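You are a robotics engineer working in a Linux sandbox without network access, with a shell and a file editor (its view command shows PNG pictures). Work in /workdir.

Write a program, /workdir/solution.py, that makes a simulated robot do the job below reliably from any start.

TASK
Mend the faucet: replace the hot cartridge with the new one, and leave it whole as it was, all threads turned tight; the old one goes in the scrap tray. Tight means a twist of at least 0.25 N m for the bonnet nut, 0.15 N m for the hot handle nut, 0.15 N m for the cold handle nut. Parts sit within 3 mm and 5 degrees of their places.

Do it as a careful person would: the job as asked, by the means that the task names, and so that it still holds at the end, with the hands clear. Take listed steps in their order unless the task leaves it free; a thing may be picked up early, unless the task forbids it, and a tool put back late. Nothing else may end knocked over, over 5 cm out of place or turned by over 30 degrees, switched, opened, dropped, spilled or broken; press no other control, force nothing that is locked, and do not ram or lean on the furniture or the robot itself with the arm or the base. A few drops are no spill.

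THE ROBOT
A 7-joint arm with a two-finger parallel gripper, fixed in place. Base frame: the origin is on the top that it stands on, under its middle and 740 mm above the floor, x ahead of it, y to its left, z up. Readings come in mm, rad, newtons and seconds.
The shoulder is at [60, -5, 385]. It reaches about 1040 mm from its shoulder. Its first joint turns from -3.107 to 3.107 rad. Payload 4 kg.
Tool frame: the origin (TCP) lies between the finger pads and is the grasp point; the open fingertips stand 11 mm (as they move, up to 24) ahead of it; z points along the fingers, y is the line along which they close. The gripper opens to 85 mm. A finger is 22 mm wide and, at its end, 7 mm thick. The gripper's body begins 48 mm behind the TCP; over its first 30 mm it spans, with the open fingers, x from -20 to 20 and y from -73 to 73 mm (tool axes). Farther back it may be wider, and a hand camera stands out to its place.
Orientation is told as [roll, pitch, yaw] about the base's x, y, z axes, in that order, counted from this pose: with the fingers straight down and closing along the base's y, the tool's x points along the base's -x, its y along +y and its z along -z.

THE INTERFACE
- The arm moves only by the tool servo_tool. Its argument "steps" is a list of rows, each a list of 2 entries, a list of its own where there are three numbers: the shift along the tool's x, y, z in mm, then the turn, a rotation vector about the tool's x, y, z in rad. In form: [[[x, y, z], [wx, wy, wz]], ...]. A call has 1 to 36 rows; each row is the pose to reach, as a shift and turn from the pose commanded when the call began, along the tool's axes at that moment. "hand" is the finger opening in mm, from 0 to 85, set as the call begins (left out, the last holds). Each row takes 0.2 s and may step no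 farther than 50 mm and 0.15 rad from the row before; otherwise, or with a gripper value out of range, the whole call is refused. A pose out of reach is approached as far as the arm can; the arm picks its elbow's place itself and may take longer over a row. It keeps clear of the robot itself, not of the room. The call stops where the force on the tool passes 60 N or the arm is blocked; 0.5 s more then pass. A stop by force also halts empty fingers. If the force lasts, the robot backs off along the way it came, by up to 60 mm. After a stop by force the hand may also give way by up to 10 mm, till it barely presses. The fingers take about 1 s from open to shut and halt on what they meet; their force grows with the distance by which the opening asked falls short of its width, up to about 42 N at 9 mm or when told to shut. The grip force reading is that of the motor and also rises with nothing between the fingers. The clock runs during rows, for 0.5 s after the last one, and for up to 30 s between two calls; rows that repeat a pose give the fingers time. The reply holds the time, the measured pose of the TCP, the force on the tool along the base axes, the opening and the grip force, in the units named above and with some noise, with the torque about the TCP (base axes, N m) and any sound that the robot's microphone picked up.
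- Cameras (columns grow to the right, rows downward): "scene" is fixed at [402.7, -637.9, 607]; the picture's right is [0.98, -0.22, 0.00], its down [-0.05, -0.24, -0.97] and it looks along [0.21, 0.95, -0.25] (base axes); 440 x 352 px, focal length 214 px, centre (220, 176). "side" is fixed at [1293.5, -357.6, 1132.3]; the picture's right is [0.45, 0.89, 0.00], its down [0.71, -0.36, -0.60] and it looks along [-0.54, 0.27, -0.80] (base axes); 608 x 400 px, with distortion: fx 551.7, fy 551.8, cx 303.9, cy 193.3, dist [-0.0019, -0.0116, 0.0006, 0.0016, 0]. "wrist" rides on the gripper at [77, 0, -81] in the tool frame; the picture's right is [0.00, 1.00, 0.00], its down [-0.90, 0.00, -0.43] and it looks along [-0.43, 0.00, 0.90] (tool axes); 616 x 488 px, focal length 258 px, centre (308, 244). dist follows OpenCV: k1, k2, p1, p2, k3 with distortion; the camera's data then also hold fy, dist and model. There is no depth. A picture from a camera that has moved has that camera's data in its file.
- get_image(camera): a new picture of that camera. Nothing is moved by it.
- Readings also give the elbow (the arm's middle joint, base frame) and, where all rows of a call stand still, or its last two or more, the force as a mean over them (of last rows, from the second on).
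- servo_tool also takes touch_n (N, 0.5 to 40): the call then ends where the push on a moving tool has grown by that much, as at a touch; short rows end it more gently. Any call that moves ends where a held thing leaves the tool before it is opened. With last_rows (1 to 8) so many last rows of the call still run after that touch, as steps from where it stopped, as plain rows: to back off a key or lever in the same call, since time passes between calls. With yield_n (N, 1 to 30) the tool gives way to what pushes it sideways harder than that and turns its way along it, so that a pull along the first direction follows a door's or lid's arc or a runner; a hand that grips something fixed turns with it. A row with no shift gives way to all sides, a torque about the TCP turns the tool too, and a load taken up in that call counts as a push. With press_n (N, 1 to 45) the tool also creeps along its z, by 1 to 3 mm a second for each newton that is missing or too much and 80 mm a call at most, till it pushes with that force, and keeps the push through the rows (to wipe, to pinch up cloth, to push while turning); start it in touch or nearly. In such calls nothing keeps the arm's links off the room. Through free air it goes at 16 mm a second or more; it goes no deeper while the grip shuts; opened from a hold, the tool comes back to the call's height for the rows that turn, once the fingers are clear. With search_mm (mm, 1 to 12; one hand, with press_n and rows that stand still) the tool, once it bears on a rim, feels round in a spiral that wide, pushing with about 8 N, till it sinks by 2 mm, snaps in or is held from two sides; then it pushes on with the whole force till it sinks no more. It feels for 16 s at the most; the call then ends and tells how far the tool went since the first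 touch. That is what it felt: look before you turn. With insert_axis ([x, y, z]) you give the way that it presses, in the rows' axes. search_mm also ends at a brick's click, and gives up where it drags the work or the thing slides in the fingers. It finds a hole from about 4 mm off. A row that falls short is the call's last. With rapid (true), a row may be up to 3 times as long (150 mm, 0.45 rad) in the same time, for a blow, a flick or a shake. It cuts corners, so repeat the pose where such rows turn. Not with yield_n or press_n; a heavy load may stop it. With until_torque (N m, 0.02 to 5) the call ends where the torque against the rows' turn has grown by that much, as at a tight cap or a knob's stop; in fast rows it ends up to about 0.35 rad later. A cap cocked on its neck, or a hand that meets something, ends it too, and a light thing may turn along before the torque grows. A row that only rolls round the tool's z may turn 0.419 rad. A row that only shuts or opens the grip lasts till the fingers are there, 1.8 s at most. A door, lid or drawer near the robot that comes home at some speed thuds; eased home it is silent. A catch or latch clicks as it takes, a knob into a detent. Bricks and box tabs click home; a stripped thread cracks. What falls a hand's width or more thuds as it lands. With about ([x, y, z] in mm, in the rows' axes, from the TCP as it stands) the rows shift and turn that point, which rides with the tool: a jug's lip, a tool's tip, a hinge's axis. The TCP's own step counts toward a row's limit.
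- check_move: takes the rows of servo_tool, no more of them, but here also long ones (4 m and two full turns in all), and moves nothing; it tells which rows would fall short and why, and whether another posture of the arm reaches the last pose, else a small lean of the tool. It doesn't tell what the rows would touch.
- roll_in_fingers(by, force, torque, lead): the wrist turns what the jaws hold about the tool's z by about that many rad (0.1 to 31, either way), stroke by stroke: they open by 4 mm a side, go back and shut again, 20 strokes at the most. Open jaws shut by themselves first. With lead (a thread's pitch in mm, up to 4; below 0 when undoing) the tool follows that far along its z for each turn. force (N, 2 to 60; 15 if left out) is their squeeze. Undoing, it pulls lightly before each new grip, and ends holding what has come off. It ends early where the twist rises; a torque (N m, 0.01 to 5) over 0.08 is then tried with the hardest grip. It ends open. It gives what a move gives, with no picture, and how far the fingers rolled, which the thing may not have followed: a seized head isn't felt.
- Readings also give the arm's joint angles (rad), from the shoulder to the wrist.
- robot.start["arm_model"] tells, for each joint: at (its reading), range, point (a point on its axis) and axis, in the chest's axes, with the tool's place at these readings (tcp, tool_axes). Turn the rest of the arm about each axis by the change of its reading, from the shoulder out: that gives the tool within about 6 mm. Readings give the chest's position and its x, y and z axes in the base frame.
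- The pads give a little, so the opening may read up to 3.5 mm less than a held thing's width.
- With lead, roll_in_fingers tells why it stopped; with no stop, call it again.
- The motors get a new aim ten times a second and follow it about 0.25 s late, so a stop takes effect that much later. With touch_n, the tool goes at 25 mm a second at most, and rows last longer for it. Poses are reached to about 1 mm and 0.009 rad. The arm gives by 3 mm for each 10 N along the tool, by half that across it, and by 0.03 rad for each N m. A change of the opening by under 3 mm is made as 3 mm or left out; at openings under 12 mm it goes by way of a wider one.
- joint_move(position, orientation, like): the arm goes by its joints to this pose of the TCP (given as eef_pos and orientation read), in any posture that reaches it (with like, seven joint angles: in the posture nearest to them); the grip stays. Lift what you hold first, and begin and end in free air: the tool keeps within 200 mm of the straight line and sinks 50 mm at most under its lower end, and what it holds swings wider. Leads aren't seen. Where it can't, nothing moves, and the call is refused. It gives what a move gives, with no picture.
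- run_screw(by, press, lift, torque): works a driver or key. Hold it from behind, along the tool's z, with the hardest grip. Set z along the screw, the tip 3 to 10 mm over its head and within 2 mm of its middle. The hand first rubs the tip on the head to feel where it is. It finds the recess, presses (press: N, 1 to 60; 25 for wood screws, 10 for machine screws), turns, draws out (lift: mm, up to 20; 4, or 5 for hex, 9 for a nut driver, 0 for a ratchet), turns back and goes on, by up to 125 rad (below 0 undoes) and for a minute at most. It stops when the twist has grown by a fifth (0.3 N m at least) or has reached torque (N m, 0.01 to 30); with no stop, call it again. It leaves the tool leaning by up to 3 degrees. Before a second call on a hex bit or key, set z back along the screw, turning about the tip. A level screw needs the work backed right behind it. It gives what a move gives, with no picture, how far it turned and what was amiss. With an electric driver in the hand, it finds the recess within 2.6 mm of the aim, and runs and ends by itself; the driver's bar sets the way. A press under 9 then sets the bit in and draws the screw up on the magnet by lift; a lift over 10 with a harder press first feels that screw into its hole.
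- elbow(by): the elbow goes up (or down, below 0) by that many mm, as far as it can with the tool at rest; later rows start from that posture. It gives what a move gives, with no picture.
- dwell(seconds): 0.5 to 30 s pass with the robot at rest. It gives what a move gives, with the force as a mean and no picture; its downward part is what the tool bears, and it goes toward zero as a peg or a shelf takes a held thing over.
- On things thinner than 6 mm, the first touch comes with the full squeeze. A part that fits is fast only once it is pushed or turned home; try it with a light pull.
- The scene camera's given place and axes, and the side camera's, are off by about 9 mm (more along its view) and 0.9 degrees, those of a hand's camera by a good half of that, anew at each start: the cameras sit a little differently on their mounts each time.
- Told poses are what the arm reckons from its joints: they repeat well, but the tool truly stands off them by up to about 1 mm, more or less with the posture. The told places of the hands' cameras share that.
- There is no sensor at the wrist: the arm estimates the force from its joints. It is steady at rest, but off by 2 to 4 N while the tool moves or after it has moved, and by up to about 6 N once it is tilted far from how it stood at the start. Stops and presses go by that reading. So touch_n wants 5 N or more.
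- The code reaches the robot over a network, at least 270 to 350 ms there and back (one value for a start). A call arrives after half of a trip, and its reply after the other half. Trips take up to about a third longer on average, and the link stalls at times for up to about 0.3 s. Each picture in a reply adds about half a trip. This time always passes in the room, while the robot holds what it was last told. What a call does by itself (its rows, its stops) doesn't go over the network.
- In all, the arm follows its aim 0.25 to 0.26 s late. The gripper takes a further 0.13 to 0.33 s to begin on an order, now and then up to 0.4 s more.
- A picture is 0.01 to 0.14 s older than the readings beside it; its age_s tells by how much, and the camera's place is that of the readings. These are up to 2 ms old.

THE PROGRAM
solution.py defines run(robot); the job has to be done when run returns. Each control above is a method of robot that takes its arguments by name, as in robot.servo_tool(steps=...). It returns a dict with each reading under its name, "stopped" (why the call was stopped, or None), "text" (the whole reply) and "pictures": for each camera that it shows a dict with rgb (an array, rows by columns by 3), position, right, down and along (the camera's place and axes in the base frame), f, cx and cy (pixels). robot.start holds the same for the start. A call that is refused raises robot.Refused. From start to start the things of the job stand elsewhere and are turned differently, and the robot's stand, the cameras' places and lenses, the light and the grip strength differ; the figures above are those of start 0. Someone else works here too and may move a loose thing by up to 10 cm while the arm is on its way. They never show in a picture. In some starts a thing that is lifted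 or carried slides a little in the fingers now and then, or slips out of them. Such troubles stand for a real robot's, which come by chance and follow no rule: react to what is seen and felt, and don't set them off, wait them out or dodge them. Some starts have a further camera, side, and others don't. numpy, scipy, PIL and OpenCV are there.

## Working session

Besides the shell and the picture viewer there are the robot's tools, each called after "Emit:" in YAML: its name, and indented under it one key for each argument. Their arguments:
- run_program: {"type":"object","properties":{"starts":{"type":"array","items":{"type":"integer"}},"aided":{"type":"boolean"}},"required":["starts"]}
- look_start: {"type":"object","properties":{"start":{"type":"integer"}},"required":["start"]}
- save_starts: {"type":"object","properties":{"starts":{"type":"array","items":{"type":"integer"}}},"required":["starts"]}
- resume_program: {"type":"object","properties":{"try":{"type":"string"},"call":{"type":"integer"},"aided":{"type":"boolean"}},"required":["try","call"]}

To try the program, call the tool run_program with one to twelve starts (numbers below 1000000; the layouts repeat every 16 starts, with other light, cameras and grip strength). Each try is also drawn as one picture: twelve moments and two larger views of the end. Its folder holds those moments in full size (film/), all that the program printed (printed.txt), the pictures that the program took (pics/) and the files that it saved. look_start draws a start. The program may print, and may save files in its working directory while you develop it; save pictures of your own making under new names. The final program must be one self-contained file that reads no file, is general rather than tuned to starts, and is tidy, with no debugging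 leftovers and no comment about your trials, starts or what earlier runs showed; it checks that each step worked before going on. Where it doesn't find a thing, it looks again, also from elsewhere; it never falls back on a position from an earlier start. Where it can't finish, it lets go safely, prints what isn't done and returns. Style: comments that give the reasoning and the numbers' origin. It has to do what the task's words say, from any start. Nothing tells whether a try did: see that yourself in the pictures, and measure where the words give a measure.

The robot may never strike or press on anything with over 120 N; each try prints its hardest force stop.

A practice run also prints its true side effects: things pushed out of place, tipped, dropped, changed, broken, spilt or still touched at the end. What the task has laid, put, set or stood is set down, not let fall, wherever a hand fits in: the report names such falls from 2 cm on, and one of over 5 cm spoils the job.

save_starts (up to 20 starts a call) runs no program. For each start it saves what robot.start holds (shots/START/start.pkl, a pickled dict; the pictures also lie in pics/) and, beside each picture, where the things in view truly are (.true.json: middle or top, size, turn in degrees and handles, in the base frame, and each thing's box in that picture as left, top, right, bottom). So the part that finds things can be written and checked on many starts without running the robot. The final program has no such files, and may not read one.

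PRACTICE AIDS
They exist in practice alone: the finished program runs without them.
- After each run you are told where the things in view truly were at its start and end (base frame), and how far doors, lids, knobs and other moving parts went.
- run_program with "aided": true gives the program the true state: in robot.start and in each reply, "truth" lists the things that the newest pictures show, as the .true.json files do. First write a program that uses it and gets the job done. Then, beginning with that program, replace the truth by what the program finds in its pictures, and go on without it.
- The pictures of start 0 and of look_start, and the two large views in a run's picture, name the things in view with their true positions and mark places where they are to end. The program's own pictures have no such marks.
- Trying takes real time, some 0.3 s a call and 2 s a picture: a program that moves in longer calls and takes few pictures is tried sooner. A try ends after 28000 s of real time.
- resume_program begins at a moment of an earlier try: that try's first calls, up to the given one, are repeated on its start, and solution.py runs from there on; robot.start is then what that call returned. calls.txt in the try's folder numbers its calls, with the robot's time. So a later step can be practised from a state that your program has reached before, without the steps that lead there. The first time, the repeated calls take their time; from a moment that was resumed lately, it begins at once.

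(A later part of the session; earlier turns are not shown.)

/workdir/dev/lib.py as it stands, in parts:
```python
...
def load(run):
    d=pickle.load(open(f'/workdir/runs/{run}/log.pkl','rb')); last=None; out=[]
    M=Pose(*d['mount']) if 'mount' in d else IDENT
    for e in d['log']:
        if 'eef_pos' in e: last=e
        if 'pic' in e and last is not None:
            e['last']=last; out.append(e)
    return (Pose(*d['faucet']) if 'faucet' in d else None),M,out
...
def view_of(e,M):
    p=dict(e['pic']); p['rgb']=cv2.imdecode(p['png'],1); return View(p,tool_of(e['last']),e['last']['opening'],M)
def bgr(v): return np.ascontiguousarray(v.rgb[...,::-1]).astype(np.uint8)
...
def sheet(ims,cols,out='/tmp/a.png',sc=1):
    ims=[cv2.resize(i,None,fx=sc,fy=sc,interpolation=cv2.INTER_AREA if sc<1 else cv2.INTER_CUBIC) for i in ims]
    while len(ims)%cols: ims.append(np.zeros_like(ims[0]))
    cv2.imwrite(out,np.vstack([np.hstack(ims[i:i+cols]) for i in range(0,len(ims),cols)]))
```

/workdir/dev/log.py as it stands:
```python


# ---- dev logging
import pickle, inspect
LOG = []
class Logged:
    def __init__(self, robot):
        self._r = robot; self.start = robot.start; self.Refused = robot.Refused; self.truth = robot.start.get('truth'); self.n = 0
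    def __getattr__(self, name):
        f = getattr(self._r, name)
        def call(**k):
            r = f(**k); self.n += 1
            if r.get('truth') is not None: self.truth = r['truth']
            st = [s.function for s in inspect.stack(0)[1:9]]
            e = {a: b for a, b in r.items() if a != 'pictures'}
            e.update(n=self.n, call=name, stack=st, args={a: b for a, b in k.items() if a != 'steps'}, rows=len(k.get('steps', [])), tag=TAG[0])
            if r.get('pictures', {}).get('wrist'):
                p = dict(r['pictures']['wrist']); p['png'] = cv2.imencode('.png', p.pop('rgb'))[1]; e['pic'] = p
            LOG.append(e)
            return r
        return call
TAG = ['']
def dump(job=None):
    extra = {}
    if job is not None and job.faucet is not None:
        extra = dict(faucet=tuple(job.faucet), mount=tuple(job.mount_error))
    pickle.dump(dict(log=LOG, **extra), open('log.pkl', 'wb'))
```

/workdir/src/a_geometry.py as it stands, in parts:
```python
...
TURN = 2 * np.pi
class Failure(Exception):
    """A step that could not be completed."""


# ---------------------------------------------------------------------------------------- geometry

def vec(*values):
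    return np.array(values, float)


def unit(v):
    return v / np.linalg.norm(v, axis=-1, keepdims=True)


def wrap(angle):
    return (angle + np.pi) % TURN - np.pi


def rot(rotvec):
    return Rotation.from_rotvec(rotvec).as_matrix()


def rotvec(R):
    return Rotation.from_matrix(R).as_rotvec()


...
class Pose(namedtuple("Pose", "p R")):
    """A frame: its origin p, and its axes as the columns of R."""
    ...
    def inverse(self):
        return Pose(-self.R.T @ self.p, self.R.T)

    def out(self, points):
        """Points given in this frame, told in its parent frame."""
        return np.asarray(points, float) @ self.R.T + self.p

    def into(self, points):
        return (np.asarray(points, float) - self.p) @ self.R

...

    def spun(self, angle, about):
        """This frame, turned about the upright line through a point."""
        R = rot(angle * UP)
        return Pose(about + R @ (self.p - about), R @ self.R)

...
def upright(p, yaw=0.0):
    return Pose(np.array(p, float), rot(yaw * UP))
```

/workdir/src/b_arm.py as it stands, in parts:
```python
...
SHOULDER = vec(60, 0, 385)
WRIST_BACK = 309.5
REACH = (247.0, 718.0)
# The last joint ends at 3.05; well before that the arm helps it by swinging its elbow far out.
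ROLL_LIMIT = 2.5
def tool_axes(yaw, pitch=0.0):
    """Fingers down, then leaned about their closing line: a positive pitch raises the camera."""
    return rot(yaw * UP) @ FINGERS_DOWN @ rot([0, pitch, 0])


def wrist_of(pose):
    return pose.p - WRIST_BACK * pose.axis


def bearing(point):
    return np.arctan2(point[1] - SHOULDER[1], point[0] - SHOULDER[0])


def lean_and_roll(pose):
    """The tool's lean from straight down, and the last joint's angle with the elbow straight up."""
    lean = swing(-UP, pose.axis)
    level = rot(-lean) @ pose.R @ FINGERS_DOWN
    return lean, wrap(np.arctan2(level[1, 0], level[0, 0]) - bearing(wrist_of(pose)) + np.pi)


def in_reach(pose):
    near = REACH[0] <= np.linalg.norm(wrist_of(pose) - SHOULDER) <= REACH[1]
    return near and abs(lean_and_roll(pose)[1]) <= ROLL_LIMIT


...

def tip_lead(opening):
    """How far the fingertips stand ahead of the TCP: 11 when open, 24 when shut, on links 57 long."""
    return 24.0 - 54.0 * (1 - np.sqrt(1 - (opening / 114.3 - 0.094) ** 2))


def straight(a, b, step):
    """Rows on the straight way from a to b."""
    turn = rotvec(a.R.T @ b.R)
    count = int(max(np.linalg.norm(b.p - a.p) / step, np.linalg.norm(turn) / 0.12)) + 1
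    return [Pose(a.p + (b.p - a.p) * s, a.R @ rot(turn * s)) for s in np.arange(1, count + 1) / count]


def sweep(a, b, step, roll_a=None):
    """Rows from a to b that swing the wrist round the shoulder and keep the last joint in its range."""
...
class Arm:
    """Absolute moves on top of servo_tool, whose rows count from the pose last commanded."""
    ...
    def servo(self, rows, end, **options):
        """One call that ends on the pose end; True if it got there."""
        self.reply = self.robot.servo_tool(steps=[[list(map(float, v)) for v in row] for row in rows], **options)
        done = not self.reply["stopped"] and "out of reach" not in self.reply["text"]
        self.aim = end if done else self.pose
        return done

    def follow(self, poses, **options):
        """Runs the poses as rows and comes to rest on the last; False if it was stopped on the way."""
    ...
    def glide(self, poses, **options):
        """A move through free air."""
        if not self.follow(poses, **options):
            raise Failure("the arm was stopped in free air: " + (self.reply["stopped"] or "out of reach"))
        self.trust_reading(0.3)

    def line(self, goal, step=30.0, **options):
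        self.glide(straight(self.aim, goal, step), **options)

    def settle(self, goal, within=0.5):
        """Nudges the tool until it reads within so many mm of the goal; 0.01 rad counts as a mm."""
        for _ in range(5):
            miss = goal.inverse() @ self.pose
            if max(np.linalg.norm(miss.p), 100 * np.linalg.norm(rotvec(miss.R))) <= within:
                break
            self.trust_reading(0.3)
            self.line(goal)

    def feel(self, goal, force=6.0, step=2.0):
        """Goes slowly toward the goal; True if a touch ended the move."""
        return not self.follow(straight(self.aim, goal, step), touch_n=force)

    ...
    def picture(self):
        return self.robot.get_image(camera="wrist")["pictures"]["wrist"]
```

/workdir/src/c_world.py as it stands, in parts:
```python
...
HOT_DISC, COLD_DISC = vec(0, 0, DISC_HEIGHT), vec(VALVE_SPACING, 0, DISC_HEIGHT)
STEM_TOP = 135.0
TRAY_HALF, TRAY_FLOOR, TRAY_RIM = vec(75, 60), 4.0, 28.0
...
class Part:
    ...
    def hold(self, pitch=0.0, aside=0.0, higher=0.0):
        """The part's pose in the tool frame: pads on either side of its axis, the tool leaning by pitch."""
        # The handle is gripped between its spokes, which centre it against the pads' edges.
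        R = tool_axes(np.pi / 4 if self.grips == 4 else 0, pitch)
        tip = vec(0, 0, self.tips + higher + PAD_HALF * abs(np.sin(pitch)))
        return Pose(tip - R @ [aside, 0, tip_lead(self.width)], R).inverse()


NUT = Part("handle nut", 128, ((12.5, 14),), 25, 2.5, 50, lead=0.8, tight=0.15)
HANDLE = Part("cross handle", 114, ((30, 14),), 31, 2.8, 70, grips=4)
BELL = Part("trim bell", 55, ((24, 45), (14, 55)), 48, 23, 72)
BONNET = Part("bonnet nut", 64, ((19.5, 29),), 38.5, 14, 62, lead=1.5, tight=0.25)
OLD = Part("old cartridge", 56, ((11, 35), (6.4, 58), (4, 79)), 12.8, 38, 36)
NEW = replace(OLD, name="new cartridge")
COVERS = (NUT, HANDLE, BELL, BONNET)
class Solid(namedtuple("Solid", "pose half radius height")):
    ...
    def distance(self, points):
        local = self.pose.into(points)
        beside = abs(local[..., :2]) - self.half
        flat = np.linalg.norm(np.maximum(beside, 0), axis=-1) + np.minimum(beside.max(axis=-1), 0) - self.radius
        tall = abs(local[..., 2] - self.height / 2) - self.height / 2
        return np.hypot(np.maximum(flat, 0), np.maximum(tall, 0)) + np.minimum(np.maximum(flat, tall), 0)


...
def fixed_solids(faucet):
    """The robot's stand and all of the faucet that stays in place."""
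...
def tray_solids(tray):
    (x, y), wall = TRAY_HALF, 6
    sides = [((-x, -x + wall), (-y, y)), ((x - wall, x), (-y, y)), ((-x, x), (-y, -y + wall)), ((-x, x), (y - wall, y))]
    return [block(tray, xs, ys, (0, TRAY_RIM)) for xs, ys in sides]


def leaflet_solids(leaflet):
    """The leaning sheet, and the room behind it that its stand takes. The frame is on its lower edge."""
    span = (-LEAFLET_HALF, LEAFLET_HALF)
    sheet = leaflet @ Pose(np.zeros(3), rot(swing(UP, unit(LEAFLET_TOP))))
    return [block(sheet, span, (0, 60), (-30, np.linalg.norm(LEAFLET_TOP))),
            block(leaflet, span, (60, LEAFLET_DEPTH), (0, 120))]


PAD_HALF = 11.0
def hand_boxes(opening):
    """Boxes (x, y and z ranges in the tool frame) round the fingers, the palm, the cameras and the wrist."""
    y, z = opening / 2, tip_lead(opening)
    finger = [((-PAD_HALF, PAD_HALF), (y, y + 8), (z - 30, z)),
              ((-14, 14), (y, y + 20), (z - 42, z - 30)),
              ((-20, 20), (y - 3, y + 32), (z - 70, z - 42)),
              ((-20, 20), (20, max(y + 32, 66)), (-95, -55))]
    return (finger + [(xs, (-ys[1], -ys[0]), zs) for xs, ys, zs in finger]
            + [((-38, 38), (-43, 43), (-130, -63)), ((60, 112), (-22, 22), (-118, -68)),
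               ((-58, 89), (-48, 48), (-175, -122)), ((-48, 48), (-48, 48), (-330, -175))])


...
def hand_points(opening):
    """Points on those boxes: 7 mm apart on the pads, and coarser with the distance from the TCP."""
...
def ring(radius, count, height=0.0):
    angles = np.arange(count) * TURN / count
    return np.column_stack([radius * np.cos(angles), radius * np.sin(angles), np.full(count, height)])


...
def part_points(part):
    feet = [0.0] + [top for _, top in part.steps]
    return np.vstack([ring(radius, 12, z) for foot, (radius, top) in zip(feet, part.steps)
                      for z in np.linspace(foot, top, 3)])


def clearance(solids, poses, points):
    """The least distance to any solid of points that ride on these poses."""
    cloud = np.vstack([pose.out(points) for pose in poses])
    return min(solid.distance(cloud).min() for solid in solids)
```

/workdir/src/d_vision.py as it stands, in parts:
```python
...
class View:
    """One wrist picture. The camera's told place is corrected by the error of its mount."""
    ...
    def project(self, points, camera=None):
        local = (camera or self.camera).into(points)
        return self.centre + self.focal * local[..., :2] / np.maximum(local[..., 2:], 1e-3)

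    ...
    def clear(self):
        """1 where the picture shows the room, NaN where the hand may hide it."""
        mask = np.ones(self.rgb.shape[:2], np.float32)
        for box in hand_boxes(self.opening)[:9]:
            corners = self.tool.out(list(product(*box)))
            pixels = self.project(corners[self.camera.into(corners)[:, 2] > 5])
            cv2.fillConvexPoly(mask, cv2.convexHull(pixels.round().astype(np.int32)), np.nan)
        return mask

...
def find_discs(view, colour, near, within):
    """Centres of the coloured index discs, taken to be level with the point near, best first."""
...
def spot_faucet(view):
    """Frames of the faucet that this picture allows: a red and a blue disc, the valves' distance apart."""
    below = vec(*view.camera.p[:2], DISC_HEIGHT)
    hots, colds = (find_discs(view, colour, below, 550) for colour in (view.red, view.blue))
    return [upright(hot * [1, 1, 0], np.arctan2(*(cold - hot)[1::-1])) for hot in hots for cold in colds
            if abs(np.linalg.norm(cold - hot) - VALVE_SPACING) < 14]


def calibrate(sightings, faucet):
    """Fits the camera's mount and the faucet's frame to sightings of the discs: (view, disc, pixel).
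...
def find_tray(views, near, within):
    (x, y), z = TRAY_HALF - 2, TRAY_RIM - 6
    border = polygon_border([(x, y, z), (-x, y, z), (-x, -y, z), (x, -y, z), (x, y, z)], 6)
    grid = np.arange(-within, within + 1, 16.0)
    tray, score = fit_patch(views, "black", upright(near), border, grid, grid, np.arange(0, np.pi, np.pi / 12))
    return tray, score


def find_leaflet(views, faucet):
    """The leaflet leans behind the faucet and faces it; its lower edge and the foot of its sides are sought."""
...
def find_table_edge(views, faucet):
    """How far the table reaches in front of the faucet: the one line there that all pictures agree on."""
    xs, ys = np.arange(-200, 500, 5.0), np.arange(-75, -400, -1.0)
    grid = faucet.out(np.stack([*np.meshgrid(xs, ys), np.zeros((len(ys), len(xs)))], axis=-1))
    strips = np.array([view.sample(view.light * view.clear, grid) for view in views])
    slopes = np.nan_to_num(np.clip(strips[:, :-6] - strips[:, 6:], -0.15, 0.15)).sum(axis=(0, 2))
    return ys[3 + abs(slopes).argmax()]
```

View /tmp/a.png

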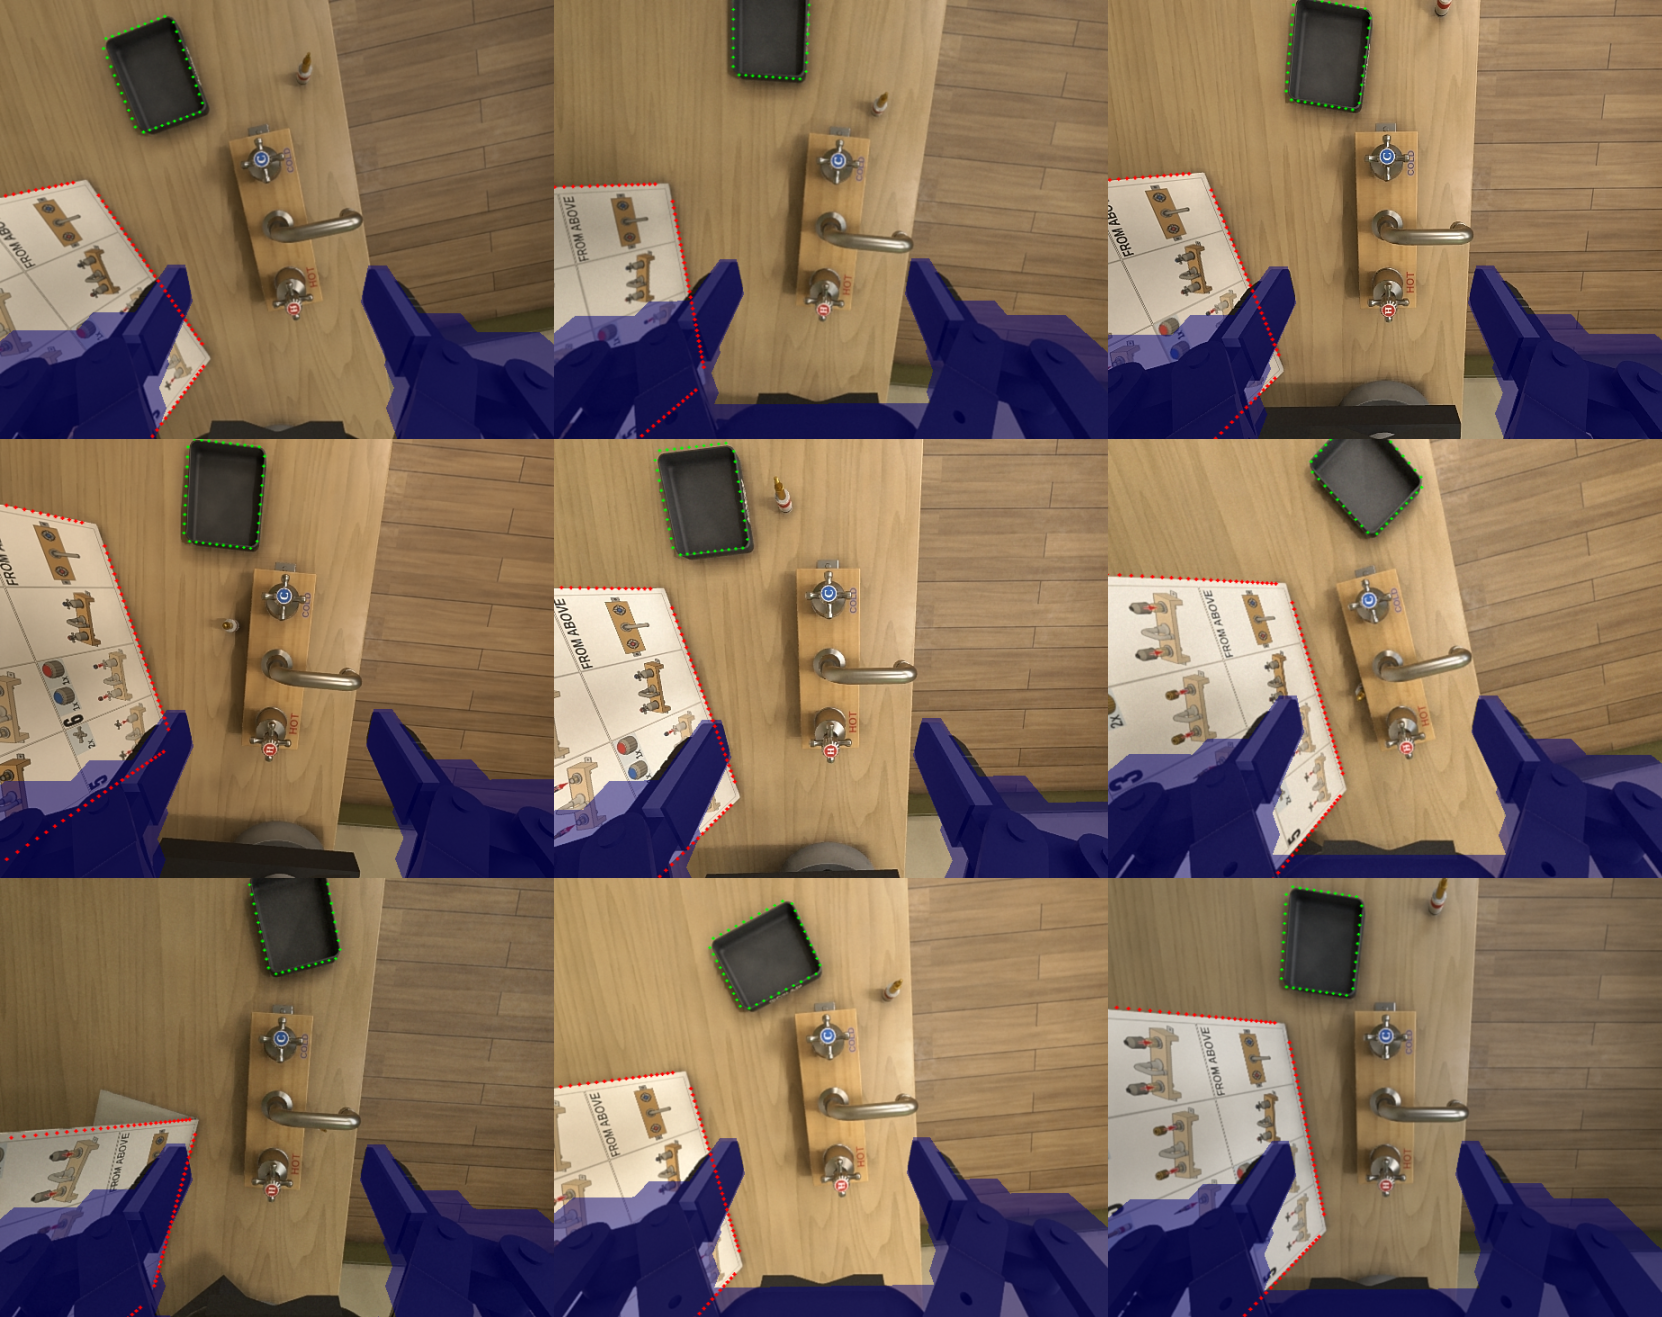

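```bash
cd /workdir && python - <<'EOF'
s=open('src/c_world.py').read()
s=s.replace("""    finger = [((-PAD_HALF, PAD_HALF), (y, y + 8), (z - 30, z)),
              ((-14, 14), (y, y + 20), (z - 42, z - 30)),""","""    finger = [((-PAD_HALF, PAD_HALF), (y, y + 8), (z - 10, z)),
              ((-PAD_HALF, PAD_HALF), (y, y + 14), (z - 30, z - 10)),
              ((-14, 14), (y, y + 20), (z - 42, z - 30)),""").replace("(-130, -63)), ((60","(-130, -58)), ((60")
open('src/c_world.py','w').write(s)
s=open('src/d_vision.py').read()
s=s.replace("hand_boxes(self.opening)[:9]","hand_boxes(self.opening)[:-3]")
s=s.replace("""            pixels = self.project(corners[self.camera.into(corners)[:, 2] > 5])
""","""            pixels = self.project(corners[self.camera.into(corners)[:, 2] > 3])
""")
open('src/d_vision.py','w').write(s)

s=open('src/b_arm.py').read()
s=s.replace("REACH = (247.0, 718.0)\n","REACH = (246.0, 720.0)\n# The elbow with the upper arm upright, and the forearm's length. A wrist nearer to that point would lean the\n# upper arm backward, toward the post and the shelves behind the robot.\nELBOW_UP, FOREARM = vec(60, 0, 805), 314.0\n")
a=s.index("def in_reach");b=s.index("def tip_lead")
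s=s[:a]+'''def shortfall(pose):
    """The shift that brings the wrist to where the arm can have it."""
    wrist = wrist_of(pose)
    outward = unit((wrist - SHOULDER) * [1, 1, 0])
    nearest = np.sqrt(max(FOREARM ** 2 - (wrist - ELBOW_UP)[2] ** 2, 0))
    offset = wrist - SHOULDER + outward * max(nearest - (wrist - SHOULDER) @ outward, 0)
    return SHOULDER + unit(offset) * np.clip(np.linalg.norm(offset), *REACH) - wrist


def in_reach(pose):
    return np.linalg.norm(shortfall(pose)) < 1 and abs(lean_and_roll(pose)[1]) <= ROLL_LIMIT


def pulled_into_reach(pose):
    return Pose(pose.p + shortfall(pose), pose.R)


def leaned_into_reach(pose):
    """Makes up for the last 10 mm of reach by leaning the tool about its fingertips; the pads take that."""
    shift = shortfall(pose)
    shift *= 10 / max(np.linalg.norm(shift), 10)
    tips, R = pose.out([0, 0, 20]), rot(np.cross(shift, pose.axis) / WRIST_BACK) @ pose.R
    return Pose(tips - 20 * R[:, 2], R)


'''+s[b:]
a=s.index("    def settle(");b=s.index("    def feel(")
s=s[:a]+'''    def settle(self, goal):
        """Goes to the goal, and again if the joints' friction left it over 0.9 mm or 0.009 rad away."""
        for _ in range(3):
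            self.line(goal)
            miss = goal.inverse() @ self.pose
            if max(np.linalg.norm(miss.p), 100 * np.linalg.norm(rotvec(miss.R))) <= 0.9:
                break

    def stroke(self, angle, lead=0.0, step=0.4, **options):
        """Rolls the tool about its z (clockwise from above), advancing by the lead for each turn."""
        count = int(abs(angle) / step) + 1
        rows = [(vec(0, 0, lead * a / TURN), vec(0, 0, a)) for a in angle * np.arange(1, count + 1) / count]
        return self.servo(rows, self.aim @ Pose(rows[-1][0], rot(rows[-1][1])), **options)

'''+s[b:]
open('src/b_arm.py','w').write(s)

s=open('src/a_geometry.py').read()
s=s.replace('''    def spun(self, angle, about):''','''    def backed(self, distance):
        return Pose(self.p - distance * self.axis, self.R)

    def spun(self, angle, about):''')
s=s.replace('''    """A step that could not be completed."""
''','''    """A step that could not be completed."""


class Mishap(Failure):
    """A grip that missed or was lost, or a thing that was not where it had been: worth another try."""
''')
open('src/a_geometry.py','w').write(s)
EOF
cat > src/e_job.py <<'EOF'


# --------------------------------------------------------------------------------------------- job

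# Above this height of the TCP the hand clears everything on the table, the leaflet (265) included.
HIGH = 340.0
# Both threads take four turns. A stroke of the wrist goes from this roll to its opposite.
THREAD_TURNS, STROKE_ROLL = 4, 2.2
# What the hand keeps from other things: where there is room, and at the least.
ROOMY, TIGHT = 15.0, 2.0
PITCHES = (0, 0.15, -0.15, 0.3, -0.3, 0.45, -0.45, 0.65, 0.9)


def hand_at(point, roll=0.0, pitch=0.0):
    """The nearest reachable pose; with roll 0 the camera is on the side away from the base."""
    return pulled_into_reach(Pose(np.array(point, float), tool_axes(bearing(point) + roll - np.pi, pitch)))


def hand_over(point, height):
    """A pose that shows the point between the fingertips and the picture's top."""
    def off_centre(pose):
        x, _, z = pose.into(point) - CAMERA
        return abs(np.arctan2(-x, z) - 0.25)

    return min((hand_at(vec(*point[:2], height), 0, pitch) for pitch in np.arange(-0.3, 0.71, 0.1)), key=off_centre)


class Job:
    def __init__(self, robot):
        self.arm = Arm(robot)
        self.mount_error = upright([0, 0, 0])
        self.faucet = self.tray = self.leaflet = self.table_edge = None
        self.places = {}
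        self.part = self.held = None

    # -- moving among the things

    def solids(self, without=None):
        solids = fixed_solids(self.faucet)
        solids += leaflet_solids(self.leaflet) if self.leaflet else []
        solids += tray_solids(self.tray) if self.tray else []
        return solids + [solid for part, place in self.places.items() if part is not without
                         for solid in part.solids(place)]

    def travel(self, goal):
        """Up, across and down, as low as the things on the way allow."""
        start, solids = self.arm.aim, self.solids()
        points = hand_points(round(self.arm.opening))
        if self.part:
            points = np.vstack([points, self.held.out(part_points(self.part))])
        needed = min(ROOMY, clearance(solids, [start, goal], points)) - 1
        for height in np.arange(min(start.p[2], goal.p[2]), HIGH + 60, 20):
            a, b = (pulled_into_reach(pose.raised(max(height - pose.p[2], 0))) for pose in (start, goal))
            rows = straight(start, a, 20) + [a] + sweep(a, b, 22, self.arm.roll) + straight(b, goal, 20)
            if clearance(solids, rows, points) >= needed:
                break
        self.arm.glide(rows)

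    def stance(self, part, place, hold, keep_yaw=False):
        """The best tool pose for holding the part at the place, and the room that it leaves the hand."""
        solids, options = self.solids(without=part), []
        if self.on_valve(place):
            solids = fixed_solids(self.faucet)[7:] + (leaflet_solids(self.leaflet) if self.leaflet else [])
        for spin in wrap(np.arange(part.grips) * TURN / part.grips):
            pose = leaned_into_reach(place.spun(spin, place.p) @ hold.inverse())
            if in_reach(pose):
                way_in = [pose.backed(distance) for distance in (0, 20, 45, 80)]
                room = min(clearance(solids, way_in, hand_points(part.opening)), ROOMY)
                merit = room - lean_and_roll(pose)[1] ** 2 - 4 * keep_yaw * abs(spin)
                options.append((merit, room, pose))
        _, room, pose = max(options, key=lambda option: option[0], default=(0, -np.inf, None))
        return pose, room

    def seat(self, part, raised=0.0):
        return self.faucet.raised(part.seat + raised)

    def on_valve(self, place):
        return np.linalg.norm((place.p - self.faucet.p)[:2]) < 10

    def free_spots(self, part):
        """Places on the table with room for the hand all round, nearest to the hot valve first."""
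        grid = np.array(list(product(np.arange(-400, 601, 20), np.arange(self.table_edge + 60, 320, 20), [5.0])))
        grid = self.faucet.out(grid[np.argsort(np.linalg.norm(grid, axis=1))])
        room = np.min([solid.distance(grid) for solid in self.solids(without=part)], axis=0)
        if NEW in self.places and part is not NEW:
            room = np.minimum(room, np.linalg.norm(grid - self.places[NEW].p, axis=1) - 70)
        if self.tray:
            room[np.all(abs(self.tray.into(grid)[:, :2]) < TRAY_HALF, axis=1)] = 0
        spots = [point * [1, 1, 0] for point in grid[room > 62]]
        return [spot for spot in spots if REACH[0] + 40 < np.linalg.norm((spot - SHOULDER)[:2]) < REACH[1] - 60]

    # -- looking

    def look(self):
        return View(self.arm.picture(), self.arm.pose, self.arm.opening, self.mount_error)

    def look_from(self, pose):
        if self.faucet:
            self.travel(pose)
        else:
            self.arm.glide(sweep(self.arm.aim, pose, 35, self.arm.roll))
        return self.look()

    def find_faucet(self):
        """Looks from the start, then from ahead of the base, in a widening round."""
        def lookouts():
            yield self.look()
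            for angle, roll in ((0, 0), (0, -1.3), (0, 1.3), (-0.5, 0), (0.5, 0), (1, 0), (-1, 0)):
                yield self.look_from(hand_at(vec(60 + 400 * np.cos(angle), 400 * np.sin(angle), HIGH + 20), roll, 0.3))

        for view in lookouts():
            for guess in spot_faucet(view):
                if self.measure_faucet(guess):
                    return
        raise Failure("the faucet was not found")

    def measure_faucet(self, guess):
        sightings, self.overviews = [], []

        def sight(view):
            for disc, colour in ((HOT_DISC, view.red), (COLD_DISC, view.blue)):
                for centre in find_discs(view, colour, guess.out(disc), 40)[:1]:
                    sightings.append((view, disc, view.project(centre)))

        for x in (340, 120, -80):
            self.overviews.append(self.look_from(hand_over(guess.out([x, 0, 0]), HIGH)))
            sight(self.overviews[-1])
        if len(sightings) < 3:
            return False
        self.mount_error, guess, _ = calibrate(sightings, guess)
        self.look_from(hand_at(guess.out([0, 0, HIGH - 50]), -1))
        for roll, height in ((-1.4, 240), (-2.1, 180), (-1.05, 180), (0, 180), (1.05, 180), (2.1, 180), (1.4, 240)):
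            sight(self.look_from(hand_at(guess.out([0, 0, height]), roll)))
        self.mount_error, self.faucet, miss = calibrate(sightings, guess)
        for view in self.overviews:
            view.camera = view.told @ self.mount_error
        self.places = {part: self.seat(part) for part in COVERS + (OLD,)}
        return True

    def survey(self):
        self.leaflet, _ = find_leaflet(self.overviews, self.faucet)
        self.tray, _ = find_tray(self.overviews, self.faucet.out([150, 50, 0]), 450)
        self.table_edge = find_table_edge(self.overviews, self.faucet)
        self.places[NEW] = self.sight(NEW, self.overviews[0])

    # -- handling

    def close_on(self, part):
        self.arm.grip(0)
        if abs(self.arm.opening - part.width) > 4:
            raise Mishap(f"the fingers closed to {self.arm.opening:.0f} mm on the {part.name}")

    def check_hold(self):
        if self.arm.opening < self.part.width - 5:
            raise Mishap(f"the {self.part.name} slipped out of the fingers")

    def reach_for(self, part, pose):
        self.arm.grip(part.opening)
        self.travel(pose.backed(part.height - part.tips + 12))
        self.arm.settle(self.arm.aim)
        self.note("hover", part)
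        if self.arm.feel(pose, 8, 4):
            raise Mishap(f"the fingers met something on their way to the {part.name}")

    def take_hold(self, part):
        """Shuts the fingers, which bring the part to their middle, and notes how it sits in them."""
        held = self.arm.pose.inverse() @ self.places[part]
        self.note("around", part)
        self.close_on(part)
        self.part, self.held = part, Pose(held.p * [1, 0, 1], held.R)
        del self.places[part]
        self.note("gripped", part)

    def let_go(self):
        part = self.part
        self.places[part] = self.arm.pose @ self.held
        self.note("down", part)
        self.arm.grip(part.opening)
        self.part = None
        self.note("released", part)
        self.arm.line(pulled_into_reach(self.arm.aim.backed(part.height - part.tips + 12)), 10)
        self.note("left", part)

    def thread_pose(self, part, roll, raised):
        place = self.seat(part, raised)
        return leaned_into_reach(upright(place.p, bearing(place.p) + roll - np.pi) @ part.hold().inverse())

    def regrip(self, part, roll, raised):
        """Lets the threaded part be, rolls the wrist back and grips it again."""
        self.arm.grip(part.width + 9)
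        self.arm.stroke(self.arm.roll - roll)
        self.arm.settle(self.thread_pose(part, roll, raised))
        self.close_on(part)

    def unscrew(self, part):
        self.reach_for(part, self.thread_pose(part, -STROKE_ROLL, 0))
        self.close_on(part)
        turned = 0.0
        while turned < 2 * THREAD_TURNS * TURN:
            if not self.arm.stroke(-2 * STROKE_ROLL, part.lead):
                raise Failure(f"the {part.name} jams")
            turned += 2 * STROKE_ROLL
            raised = part.lead * min(turned / TURN, THREAD_TURNS)
            if turned > THREAD_TURNS * TURN:
                grip = self.arm.aim
                self.note("unscrewed", part)
                if not self.arm.feel(leaned_into_reach(grip.raised(6)), 8, 1.5):
                    self.part = part
                    self.held = grip.inverse() @ self.seat(part, raised).spun(turned, self.faucet.p)
                    del self.places[part]
                    return
                self.arm.line(grip)
            self.regrip(part, -STROKE_ROLL, raised)
        raise Failure(f"the {part.name} does not come off")

    def lift_off(self, clear_of):
        """Draws the held part straight up until its foot is over this height."""
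        start = self.arm.aim
        rise = clear_of + 12 - (start @ self.held).p[2]
        first, last = (leaned_into_reach(start.raised(height)) for height in (min(rise, 18), rise))
        self.carry(lambda: self.arm.glide(straight(start, first, 3) + straight(first, last, 8)))
        self.note("lifted", self.part)

    def carry(self, move):
        try:
            move()
        finally:
            self.check_hold()

    def set_down(self, place):
        pose, room = self.stance(self.part, place, self.held, keep_yaw=True)
        self.carry(lambda: self.travel(pose.raised(40)))
        self.note("over spot", self.part)
        self.carry(lambda: self.arm.line(pose.raised(10), 12))
        if not self.arm.feel(pose.raised(-10)):
            raise Failure("no table")
        self.check_hold()
        self.let_go()

    def parking(self, part, hold, yaw):
        for spot in self.free_spots(part):
            if self.stance(part, upright(spot, yaw), hold)[1] >= ROOMY:
                return upright(spot, yaw)
        raise Failure(f"there is no room on the table for the {part.name}")

    def take_off(self, part):
        if part.lead:
            self.unscrew(part)
        else:
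            self.reach_for(part, self.stance(part, self.places[part], part.hold())[0])
            self.take_hold(part)
        self.lift_off(STEM_TOP)
        self.set_down(self.parking(part, self.held, (self.arm.aim @ self.held).yaw))

    def tray_stance(self, hold):
        """The place nearest to the tray's middle where the old cartridge can be stood in this hold."""
        spots = np.array(list(product((0, -20, 20, -40, 40), (0, -13, 13, -26, 26), [TRAY_FLOOR])))
        for spot in spots[np.argsort(np.linalg.norm(spots, axis=1))]:
            place = upright(self.tray.out(spot))
            if self.stance(OLD, place, hold)[1] >= 8:
                return place
        return None

    def scrap_old(self):
        for pitch in PITCHES:
            pose, room = self.stance(OLD, self.places[OLD], OLD.hold(pitch))
            if room >= 5 and self.tray_stance(OLD.hold(pitch)):
                break
        else:
            raise Failure("the scrap tray is out of reach")
        self.reach_for(OLD, pose)
        self.take_hold(OLD)
        self.lift_off(80)
        self.set_down(self.tray_stance(self.held))

    def way_out(self):
        """Rows that lift the held part off the table, first sideways where something overhangs it."""
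        start, solids = self.arm.aim.raised(3), self.solids()
        hand, body = hand_points(round(self.part.width)), self.held.out(part_points(self.part))
        options = []
        for shift in np.vstack([np.zeros(3)] + [ring(distance, 12) for distance in (10, 25, 45)]):
            aside = Pose(start.p + shift, start.R)
            rows = straight(start, aside, 5) + straight(aside, pulled_into_reach(aside.raised(90)), 10)
            room = min(clearance(solids, rows, hand), clearance(solids, rows, body) + 4, 8)
            options.append((room + min(clearance(solids, rows[-9:], body), 8) - 0.03 * np.linalg.norm(shift), rows))
        return [start] + max(options, key=lambda option: option[0])[1]

    def plan_grip(self, part):
        """The least awkward grip that leaves the hand room; True with it if that is the plain one."""
        options = []
        for pitch, aside, higher in sorted(product(PITCHES, (0, 6, -6), (0, 10)), key=lambda o: abs(o[0]) + abs(o[1]) / 25 + o[2] / 30):
            if part.tips + higher + PAD_HALF * abs(np.sin(pitch)) > part.height - 5:
                continue
            pose, room = self.stance(part, self.places[part], part.hold(pitch, aside, higher))
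            options.append((room, pose, not (pitch or aside or higher)))
            if room >= 5:
                break
        room, pose, plain = max(options, key=lambda option: option[0])
        if room < TIGHT:
            raise Failure(f"the hand has no room to grip the {part.name}")
        return pose, plain

    def pick_up(self, part):
        for _ in range(4):
            self.locate(part)
            pose, plain = self.plan_grip(part)
            self.reach_for(part, pose)
            self.take_hold(part)
            self.carry(lambda: self.arm.glide(self.way_out()))
            self.note("lifted", part)
            if plain:
                return
            self.set_down(self.parking(part, self.held, (self.arm.aim @ self.held).yaw))
        raise Failure(f"the {part.name} could not be gripped squarely")

    def locate(self, part):
        self.arm.grip(part.opening)
        for _ in range(4):
            before = self.places[part]
            pose, _ = self.plan_grip(part)
            self.travel(pulled_into_reach(pose.raised(95 - part.tips)))
            self.places[part] = self.sight(part, self.look())
            if np.linalg.norm(self.places[part].p - before.p) < 8:
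                return
        raise Mishap(f"the {part.name} keeps moving")

    def put_on(self, part):
        """Lowers the held part over the stem, or into the valve, until it bears."""
        raised = part.lead * THREAD_TURNS
        entry = 80 if part is NEW else STEM_TOP
        pose, _ = self.stance(part, self.seat(part, raised), self.held, keep_yaw=True)
        rise = entry + 12 - part.seat - raised
        self.carry(lambda: self.travel(pose.raised(rise)))
        self.held = self.in_hand(part)
        pose, _ = self.stance(part, self.seat(part, raised), self.held, keep_yaw=True)
        self.arm.settle(leaned_into_reach(pose.raised(rise - 6)))
        self.note("aligned", part)
        touched = self.arm.feel(leaned_into_reach(pose.raised(-6)), 6, 2.5)
        self.check_hold()
        gap = (self.arm.pose @ self.held).p[2] - part.seat - raised
        print(part.name, "touched", touched, "gap", round(gap, 1))
        if part is NEW:
            self.arm.follow([self.arm.aim] * 12, press_n=35)
            print("  pressed to", round((self.arm.pose @ self.held).p[2] - part.seat, 1), self.arm.reply["stopped"])
            self.arm.aim = self.arm.pose
        elif gap > 3:
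            raise Failure(f"the {part.name} does not go on")

    def tighten(self, part):
        turned = 0.0
        while turned < (THREAD_TURNS + 2) * TURN:
            before = self.arm.roll
            free = self.arm.stroke(before + STROKE_ROLL, part.lead, until_torque=0.2)
            turned += before - self.arm.roll
            if not free:
                break
            self.regrip(part, STROKE_ROLL, part.lead * max(THREAD_TURNS - turned / TURN, 0))
        print(part.name, "turned", round(turned / TURN, 3), self.arm.reply["stopped"])
        self.note("snug", part)
        self.regrip(part, 0, 0)
        self.probe(part)
        self.held = self.arm.pose.inverse() @ self.seat(part)

    def probe(self, part):
        twists = [self.arm.twist]
        for _ in range(8):
            self.arm.stroke(0.04)
            twists.append(self.arm.twist)
        print("  twists", twists, self.arm.reply["grasp_force"])

    def fit(self, part):
        self.pick_up(part)
        self.put_on(part)
        if part.lead:
            self.tighten(part)
        self.let_go()
        self.places[part] = self.seat(part)

    def mend(self):
        self.find_faucet()
        self.survey()
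        for part in COVERS:
            self.take_off(part)
        self.scrap_old()
        for part in (NEW,) + COVERS[::-1]:
            self.fit(part)
        self.look_from(hand_over(self.faucet.out([100, 0, 0]), HIGH))
EOF
sed -i 's/^WRIST_BACK = 309.5/WRIST_BACK = 309.5\nCAMERA = vec(77, 0, -81)/' src/b_arm.py
cat > dev/t3.py <<'EOF'
NAMES={NUT:'hot handle nut',HANDLE:'cross handle',BELL:'trim bell',BONNET:'bonnet nut',OLD:'hot cartridge',NEW:'new cartridge'}
class Aided(Job):
    def truth(self,part,near):
        c=[t for t in self.arm.robot.truth if t['name']==NAMES[part]]
        if not c: return None
        t=min(c,key=lambda t:np.linalg.norm(np.array(t['centre'])-near))
        return t
    def note(self,tag,part):
        TAG[0]=f'{tag}:{part.name}'; self.look(); 
        place=self.arm.pose@self.held if self.part is part else self.places[part]
        LOG[-1].update(part=part.name,place=tuple(place),holding=self.part is part)
        mid=place.out([0,0,part.height/2]); t=self.truth(part,mid); TAG[0]=''
        if t is None: print(' ',tag,part.name,'not in truth'); return
        d=np.array(t['centre'])-mid
        if np.linalg.norm(d)>2.2 or t['tilt']>2: print(' ',self.arm.robot.n,tag,part.name,'off',d.round(1),'tilt',t['tilt'],'open',self.arm.opening)
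    def sight(self,part,view):
        if part not in self.places: self.look_from(hand_over(self.faucet.out([200,60,0]),HIGH))
        near=self.places[part].p if part in self.places else self.faucet.p
        t=self.truth(part,near); LOG[-1].update(tag='sight:'+part.name,part=part.name,place=tuple(self.places.get(part,self.faucet)),holding=False)
        if t is None: raise Failure('not seen '+part.name)
        if t['tilt']>5: raise Failure('lying '+str(t))
        p=upright([*t['centre'][:2],t['foot_top_z'][0]],np.radians(t['yaw']))
        if part in self.places and np.linalg.norm(p.p-near)>3: print('  MOVED',part.name,(p.p-near).round())
        return p
    def in_hand(self,part):
        self.note('in hand',part); return self.held
def run(robot):
    job=Aided(Logged(robot))
    try:
        job.mend(); print('DONE')
    except Failure as e:
        print('FAIL',e); TAG[0]='fail'; job.look()
        job.arm.line(pulled_into_reach(job.arm.aim.raised(100))); job.look()
    finally: dump(job)
EOF
cat src/*.py dev/log.py dev/t3.py > solution.py; python -c "import solution"; grep -ho "'name': '[a-z ]*'" -r runs/01[0-4]*/printed.txt | sort | uniq -c; python - <<'EOF'
import pickle,glob
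n=set()
for f in glob.glob('/workdir/runs/01[0-4]*/*.pkl'):
    d=pickle.load(open(f,'rb'))
    for t in d.get('truth') or []: n.add(t['name'])
print(n)
EOF
```

```text
{'hot handle nut', 'bonnet nut', 'cold cartridge', 'trim bell', 'cold handle nut', 'new cartridge', 'hot cartridge', 'leaflet', 'scrap tray', 'scrap tray inside', 'cross handle'}
```

Emit:
run_program:
  starts: [0,9]
  aided: true

```text
start 0: the program ran to its end; ended at 768 s after 387 calls; force stops 0; side effects: none; picture: runs/017_start0/film.png
truly, at the start (base frame, mm): new cartridge middle [747.0, 84.0, 40.0], turned 94.0 degrees; trim bell middle [449.0, 40.0, 83.0], turned 0.0 degrees; cross handle middle [449.0, 40.0, 121.0], turned 0.0 degrees; trim bell middle [651.0, 40.0, 83.0], turned 0.0 degrees; cross handle middle [651.0, 40.0, 121.0], turned 0.0 degrees; hot handle nut middle [449.0, 40.0, 135.0], turned 0.0 degrees; cold handle nut middle [651.0, 40.0, 135.0], turned 0.0 degrees; scrap tray inside top [894.0, 72.0, 4.0], turned 15.0 degrees
truly, at the end (base frame, mm): new cartridge middle [450.0, 40.0, 95.0], turned 0.0 degrees; trim bell middle [449.0, 40.0, 83.0], turned 0.0 degrees; cross handle middle [449.0, 40.0, 121.0], turned 0.0 degrees; trim bell middle [651.0, 40.0, 83.0], turned 0.0 degrees; cross handle middle [651.0, 40.0, 121.0], turned 0.0 degrees; hot handle nut middle [449.0, 40.0, 135.0], turned 73.0 degrees; cold handle nut middle [651.0, 40.0, 135.0], turned 0.0 degrees; hot cartridge middle [877.0, 69.0, 44.0], turned 0.0 degrees; scrap tray inside top [894.0, 72.0, 4.0], turned 15.0 degrees
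  60 unscrewed handle nut off [-0.5  0.2  3. ] tilt 0 open 24.8
  144 unscrewed bonnet nut off [-0.5  0.2  5.5] tilt 0 open 38.8
new cartridge touched True gap 14.1
  pressed to -1.7 None
  198 down new cartridge off [-0.6  0.1  2.2] tilt 0 open 12.8
  200 released new cartridge off [-0.6  0.1  2.2] tilt 0 open 36.4
  202 left new cartridge off [-0.6  0.1  2.2] tilt 0 open 36.4
bonnet nut touched True gap 0.7
bonnet nut turned 4.042 stopped in row 5: the torque grew by the amount asked; the commanded pose is now the measured one
  twists [0.17, 0.59, 0.76, 0.59, 0.53, 0.45, 0.3, 0.36, 0.33] 41.1
trim bell touched True gap 0.0
cross handle touched True gap 0.2
handle nut touched True gap 0.4
handle nut turned 3.751 stopped in row 11: the torque grew by the amount asked; the commanded pose is now the measured one
  twists [-0.01, 0.1, 0.08, 0.05, -0.04, -0.07, 0.05, -0.02, -0.05] 41.8
DONE

start 9: the program ran to its end; ended at 167 s after 85 calls; force stops 0; side effects: faucet hot handle is still touched; picture: runs/017_start9/film.png
truly, at the start (base frame, mm): new cartridge middle [398.0, 254.0, 40.0], turned 173.0 degrees; trim bell middle [395.0, 169.0, 83.0], turned 45.0 degrees; cross handle middle [395.0, 169.0, 121.0], turned 45.0 degrees; trim bell middle [538.0, 312.0, 83.0], turned 45.0 degrees; cross handle middle [538.0, 312.0, 121.0], turned 45.0 degrees; hot handle nut middle [395.0, 169.0, 135.0], turned 45.0 degrees; cold handle nut middle [538.0, 312.0, 135.0], turned 45.0 degrees; scrap tray inside top [714.0, 430.0, 4.0], turned 74.0 degrees; leaflet middle [277.0, 392.0, 133.0], turned 45.0 degrees
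truly, at the end (base frame, mm): new cartridge middle [398.0, 254.0, 40.0], turned 173.0 degrees; trim bell middle [395.0, 169.0, 83.0], turned 45.0 degrees; cross handle middle [395.0, 169.0, 254.0], turned 45.0 degrees; trim bell middle [538.0, 312.0, 83.0], turned 45.0 degrees; cross handle middle [538.0, 312.0, 121.0], turned 45.0 degrees; hot handle nut middle [393.0, 30.0, 7.0], turned 77.0 degrees; cold handle nut middle [538.0, 312.0, 135.0], turned 45.0 degrees; hot cartridge middle [395.0, 169.0, 96.0], turned 45.0 degrees; scrap tray inside top [714.0, 430.0, 4.0], turned 74.0 degrees; leaflet middle [277.0, 392.0, 133.0], turned 45.0 degrees
  59 unscrewed handle nut off [0.1 0.  3. ] tilt 0 open 24.8
FAIL there is no room on the table for the cross handle
```

```bash
cd /workdir && cat > /tmp/q.py <<'EOF'
exec(open('dev/lib.py').read())
F,M,E=load('017_start9')
print([(e['n'],e['stack'][2]) for e in E][:14])
V=[view_of(e,M) for e in E if e['stack'][2]=='measure_faucet'][:3]
L,ls=find_leaflet(V,F); T,ts=find_tray(V,F.out([150,50,0]),450); print(F.into(L.p),ls,F.into(T.p),ts,find_table_edge(V,F))
sheet([bgr(v) for v in V],3)
EOF
python /tmp/q.py
```

```text
[(3, 'look_from'), (5, 'look_from'), (7, 'look_from'), (9, 'look_from'), (11, 'look_from'), (13, 'look_from'), (15, 'look_from'), (17, 'look_from'), (19, 'look_from'), (21, 'look_from'), (23, 'look_from'), (25, 'look_from'), (30, 'note'), (59, 'note')]Traceback (most recent call last):
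  File "/tmp/q.py", line 5, in <module>
    L,ls=find_leaflet(V,F); T,ts=find_tray(V,F.out([150,50,0]),450); print(F.into(L.p),ls,F.into(T.p),ts,find_table_edge(V,F))
         ~~~~~~~~~~~~^^^^^
  File "/workdir/src/d_vision.py", line 193, in find_leaflet
    leaflet, score = fit_patch(views, "white", faucet, border, np.arange(-400, 601, 16.0), np.arange(60, 420, 16.0),
                     ~~~~~~~~~^^^^^^^^^^^^^^^^^^^^^^^^^^^^^^^^^^^^^^^^^^^^^^^^^^^^^^^^^^^^^^^^^^^^^^^^^^^^^^^^^^^^^^
                               np.arange(-0.6, 0.61, 0.08))
                               ^^^^^^^^^^^^^^^^^^^^^^^^^^^^
  File "/workdir/src/d_vision.py", line 166, in fit_patch
    start = places[np.concatenate([steps(part, spacing[0]).sum(axis=0) for part in np.array_split(places, 20)]).argmax()]
                   ~~~~~~~~~~~~~~^^^^^^^^^^^^^^^^^^^^^^^^^^^^^^^^^^^^^^^^^^^^^^^^^^^^^^^^^^^^^^^^^^^^^^^^^^^^^^
ValueError: zero-dimensional arrays cannot be concatenated
```

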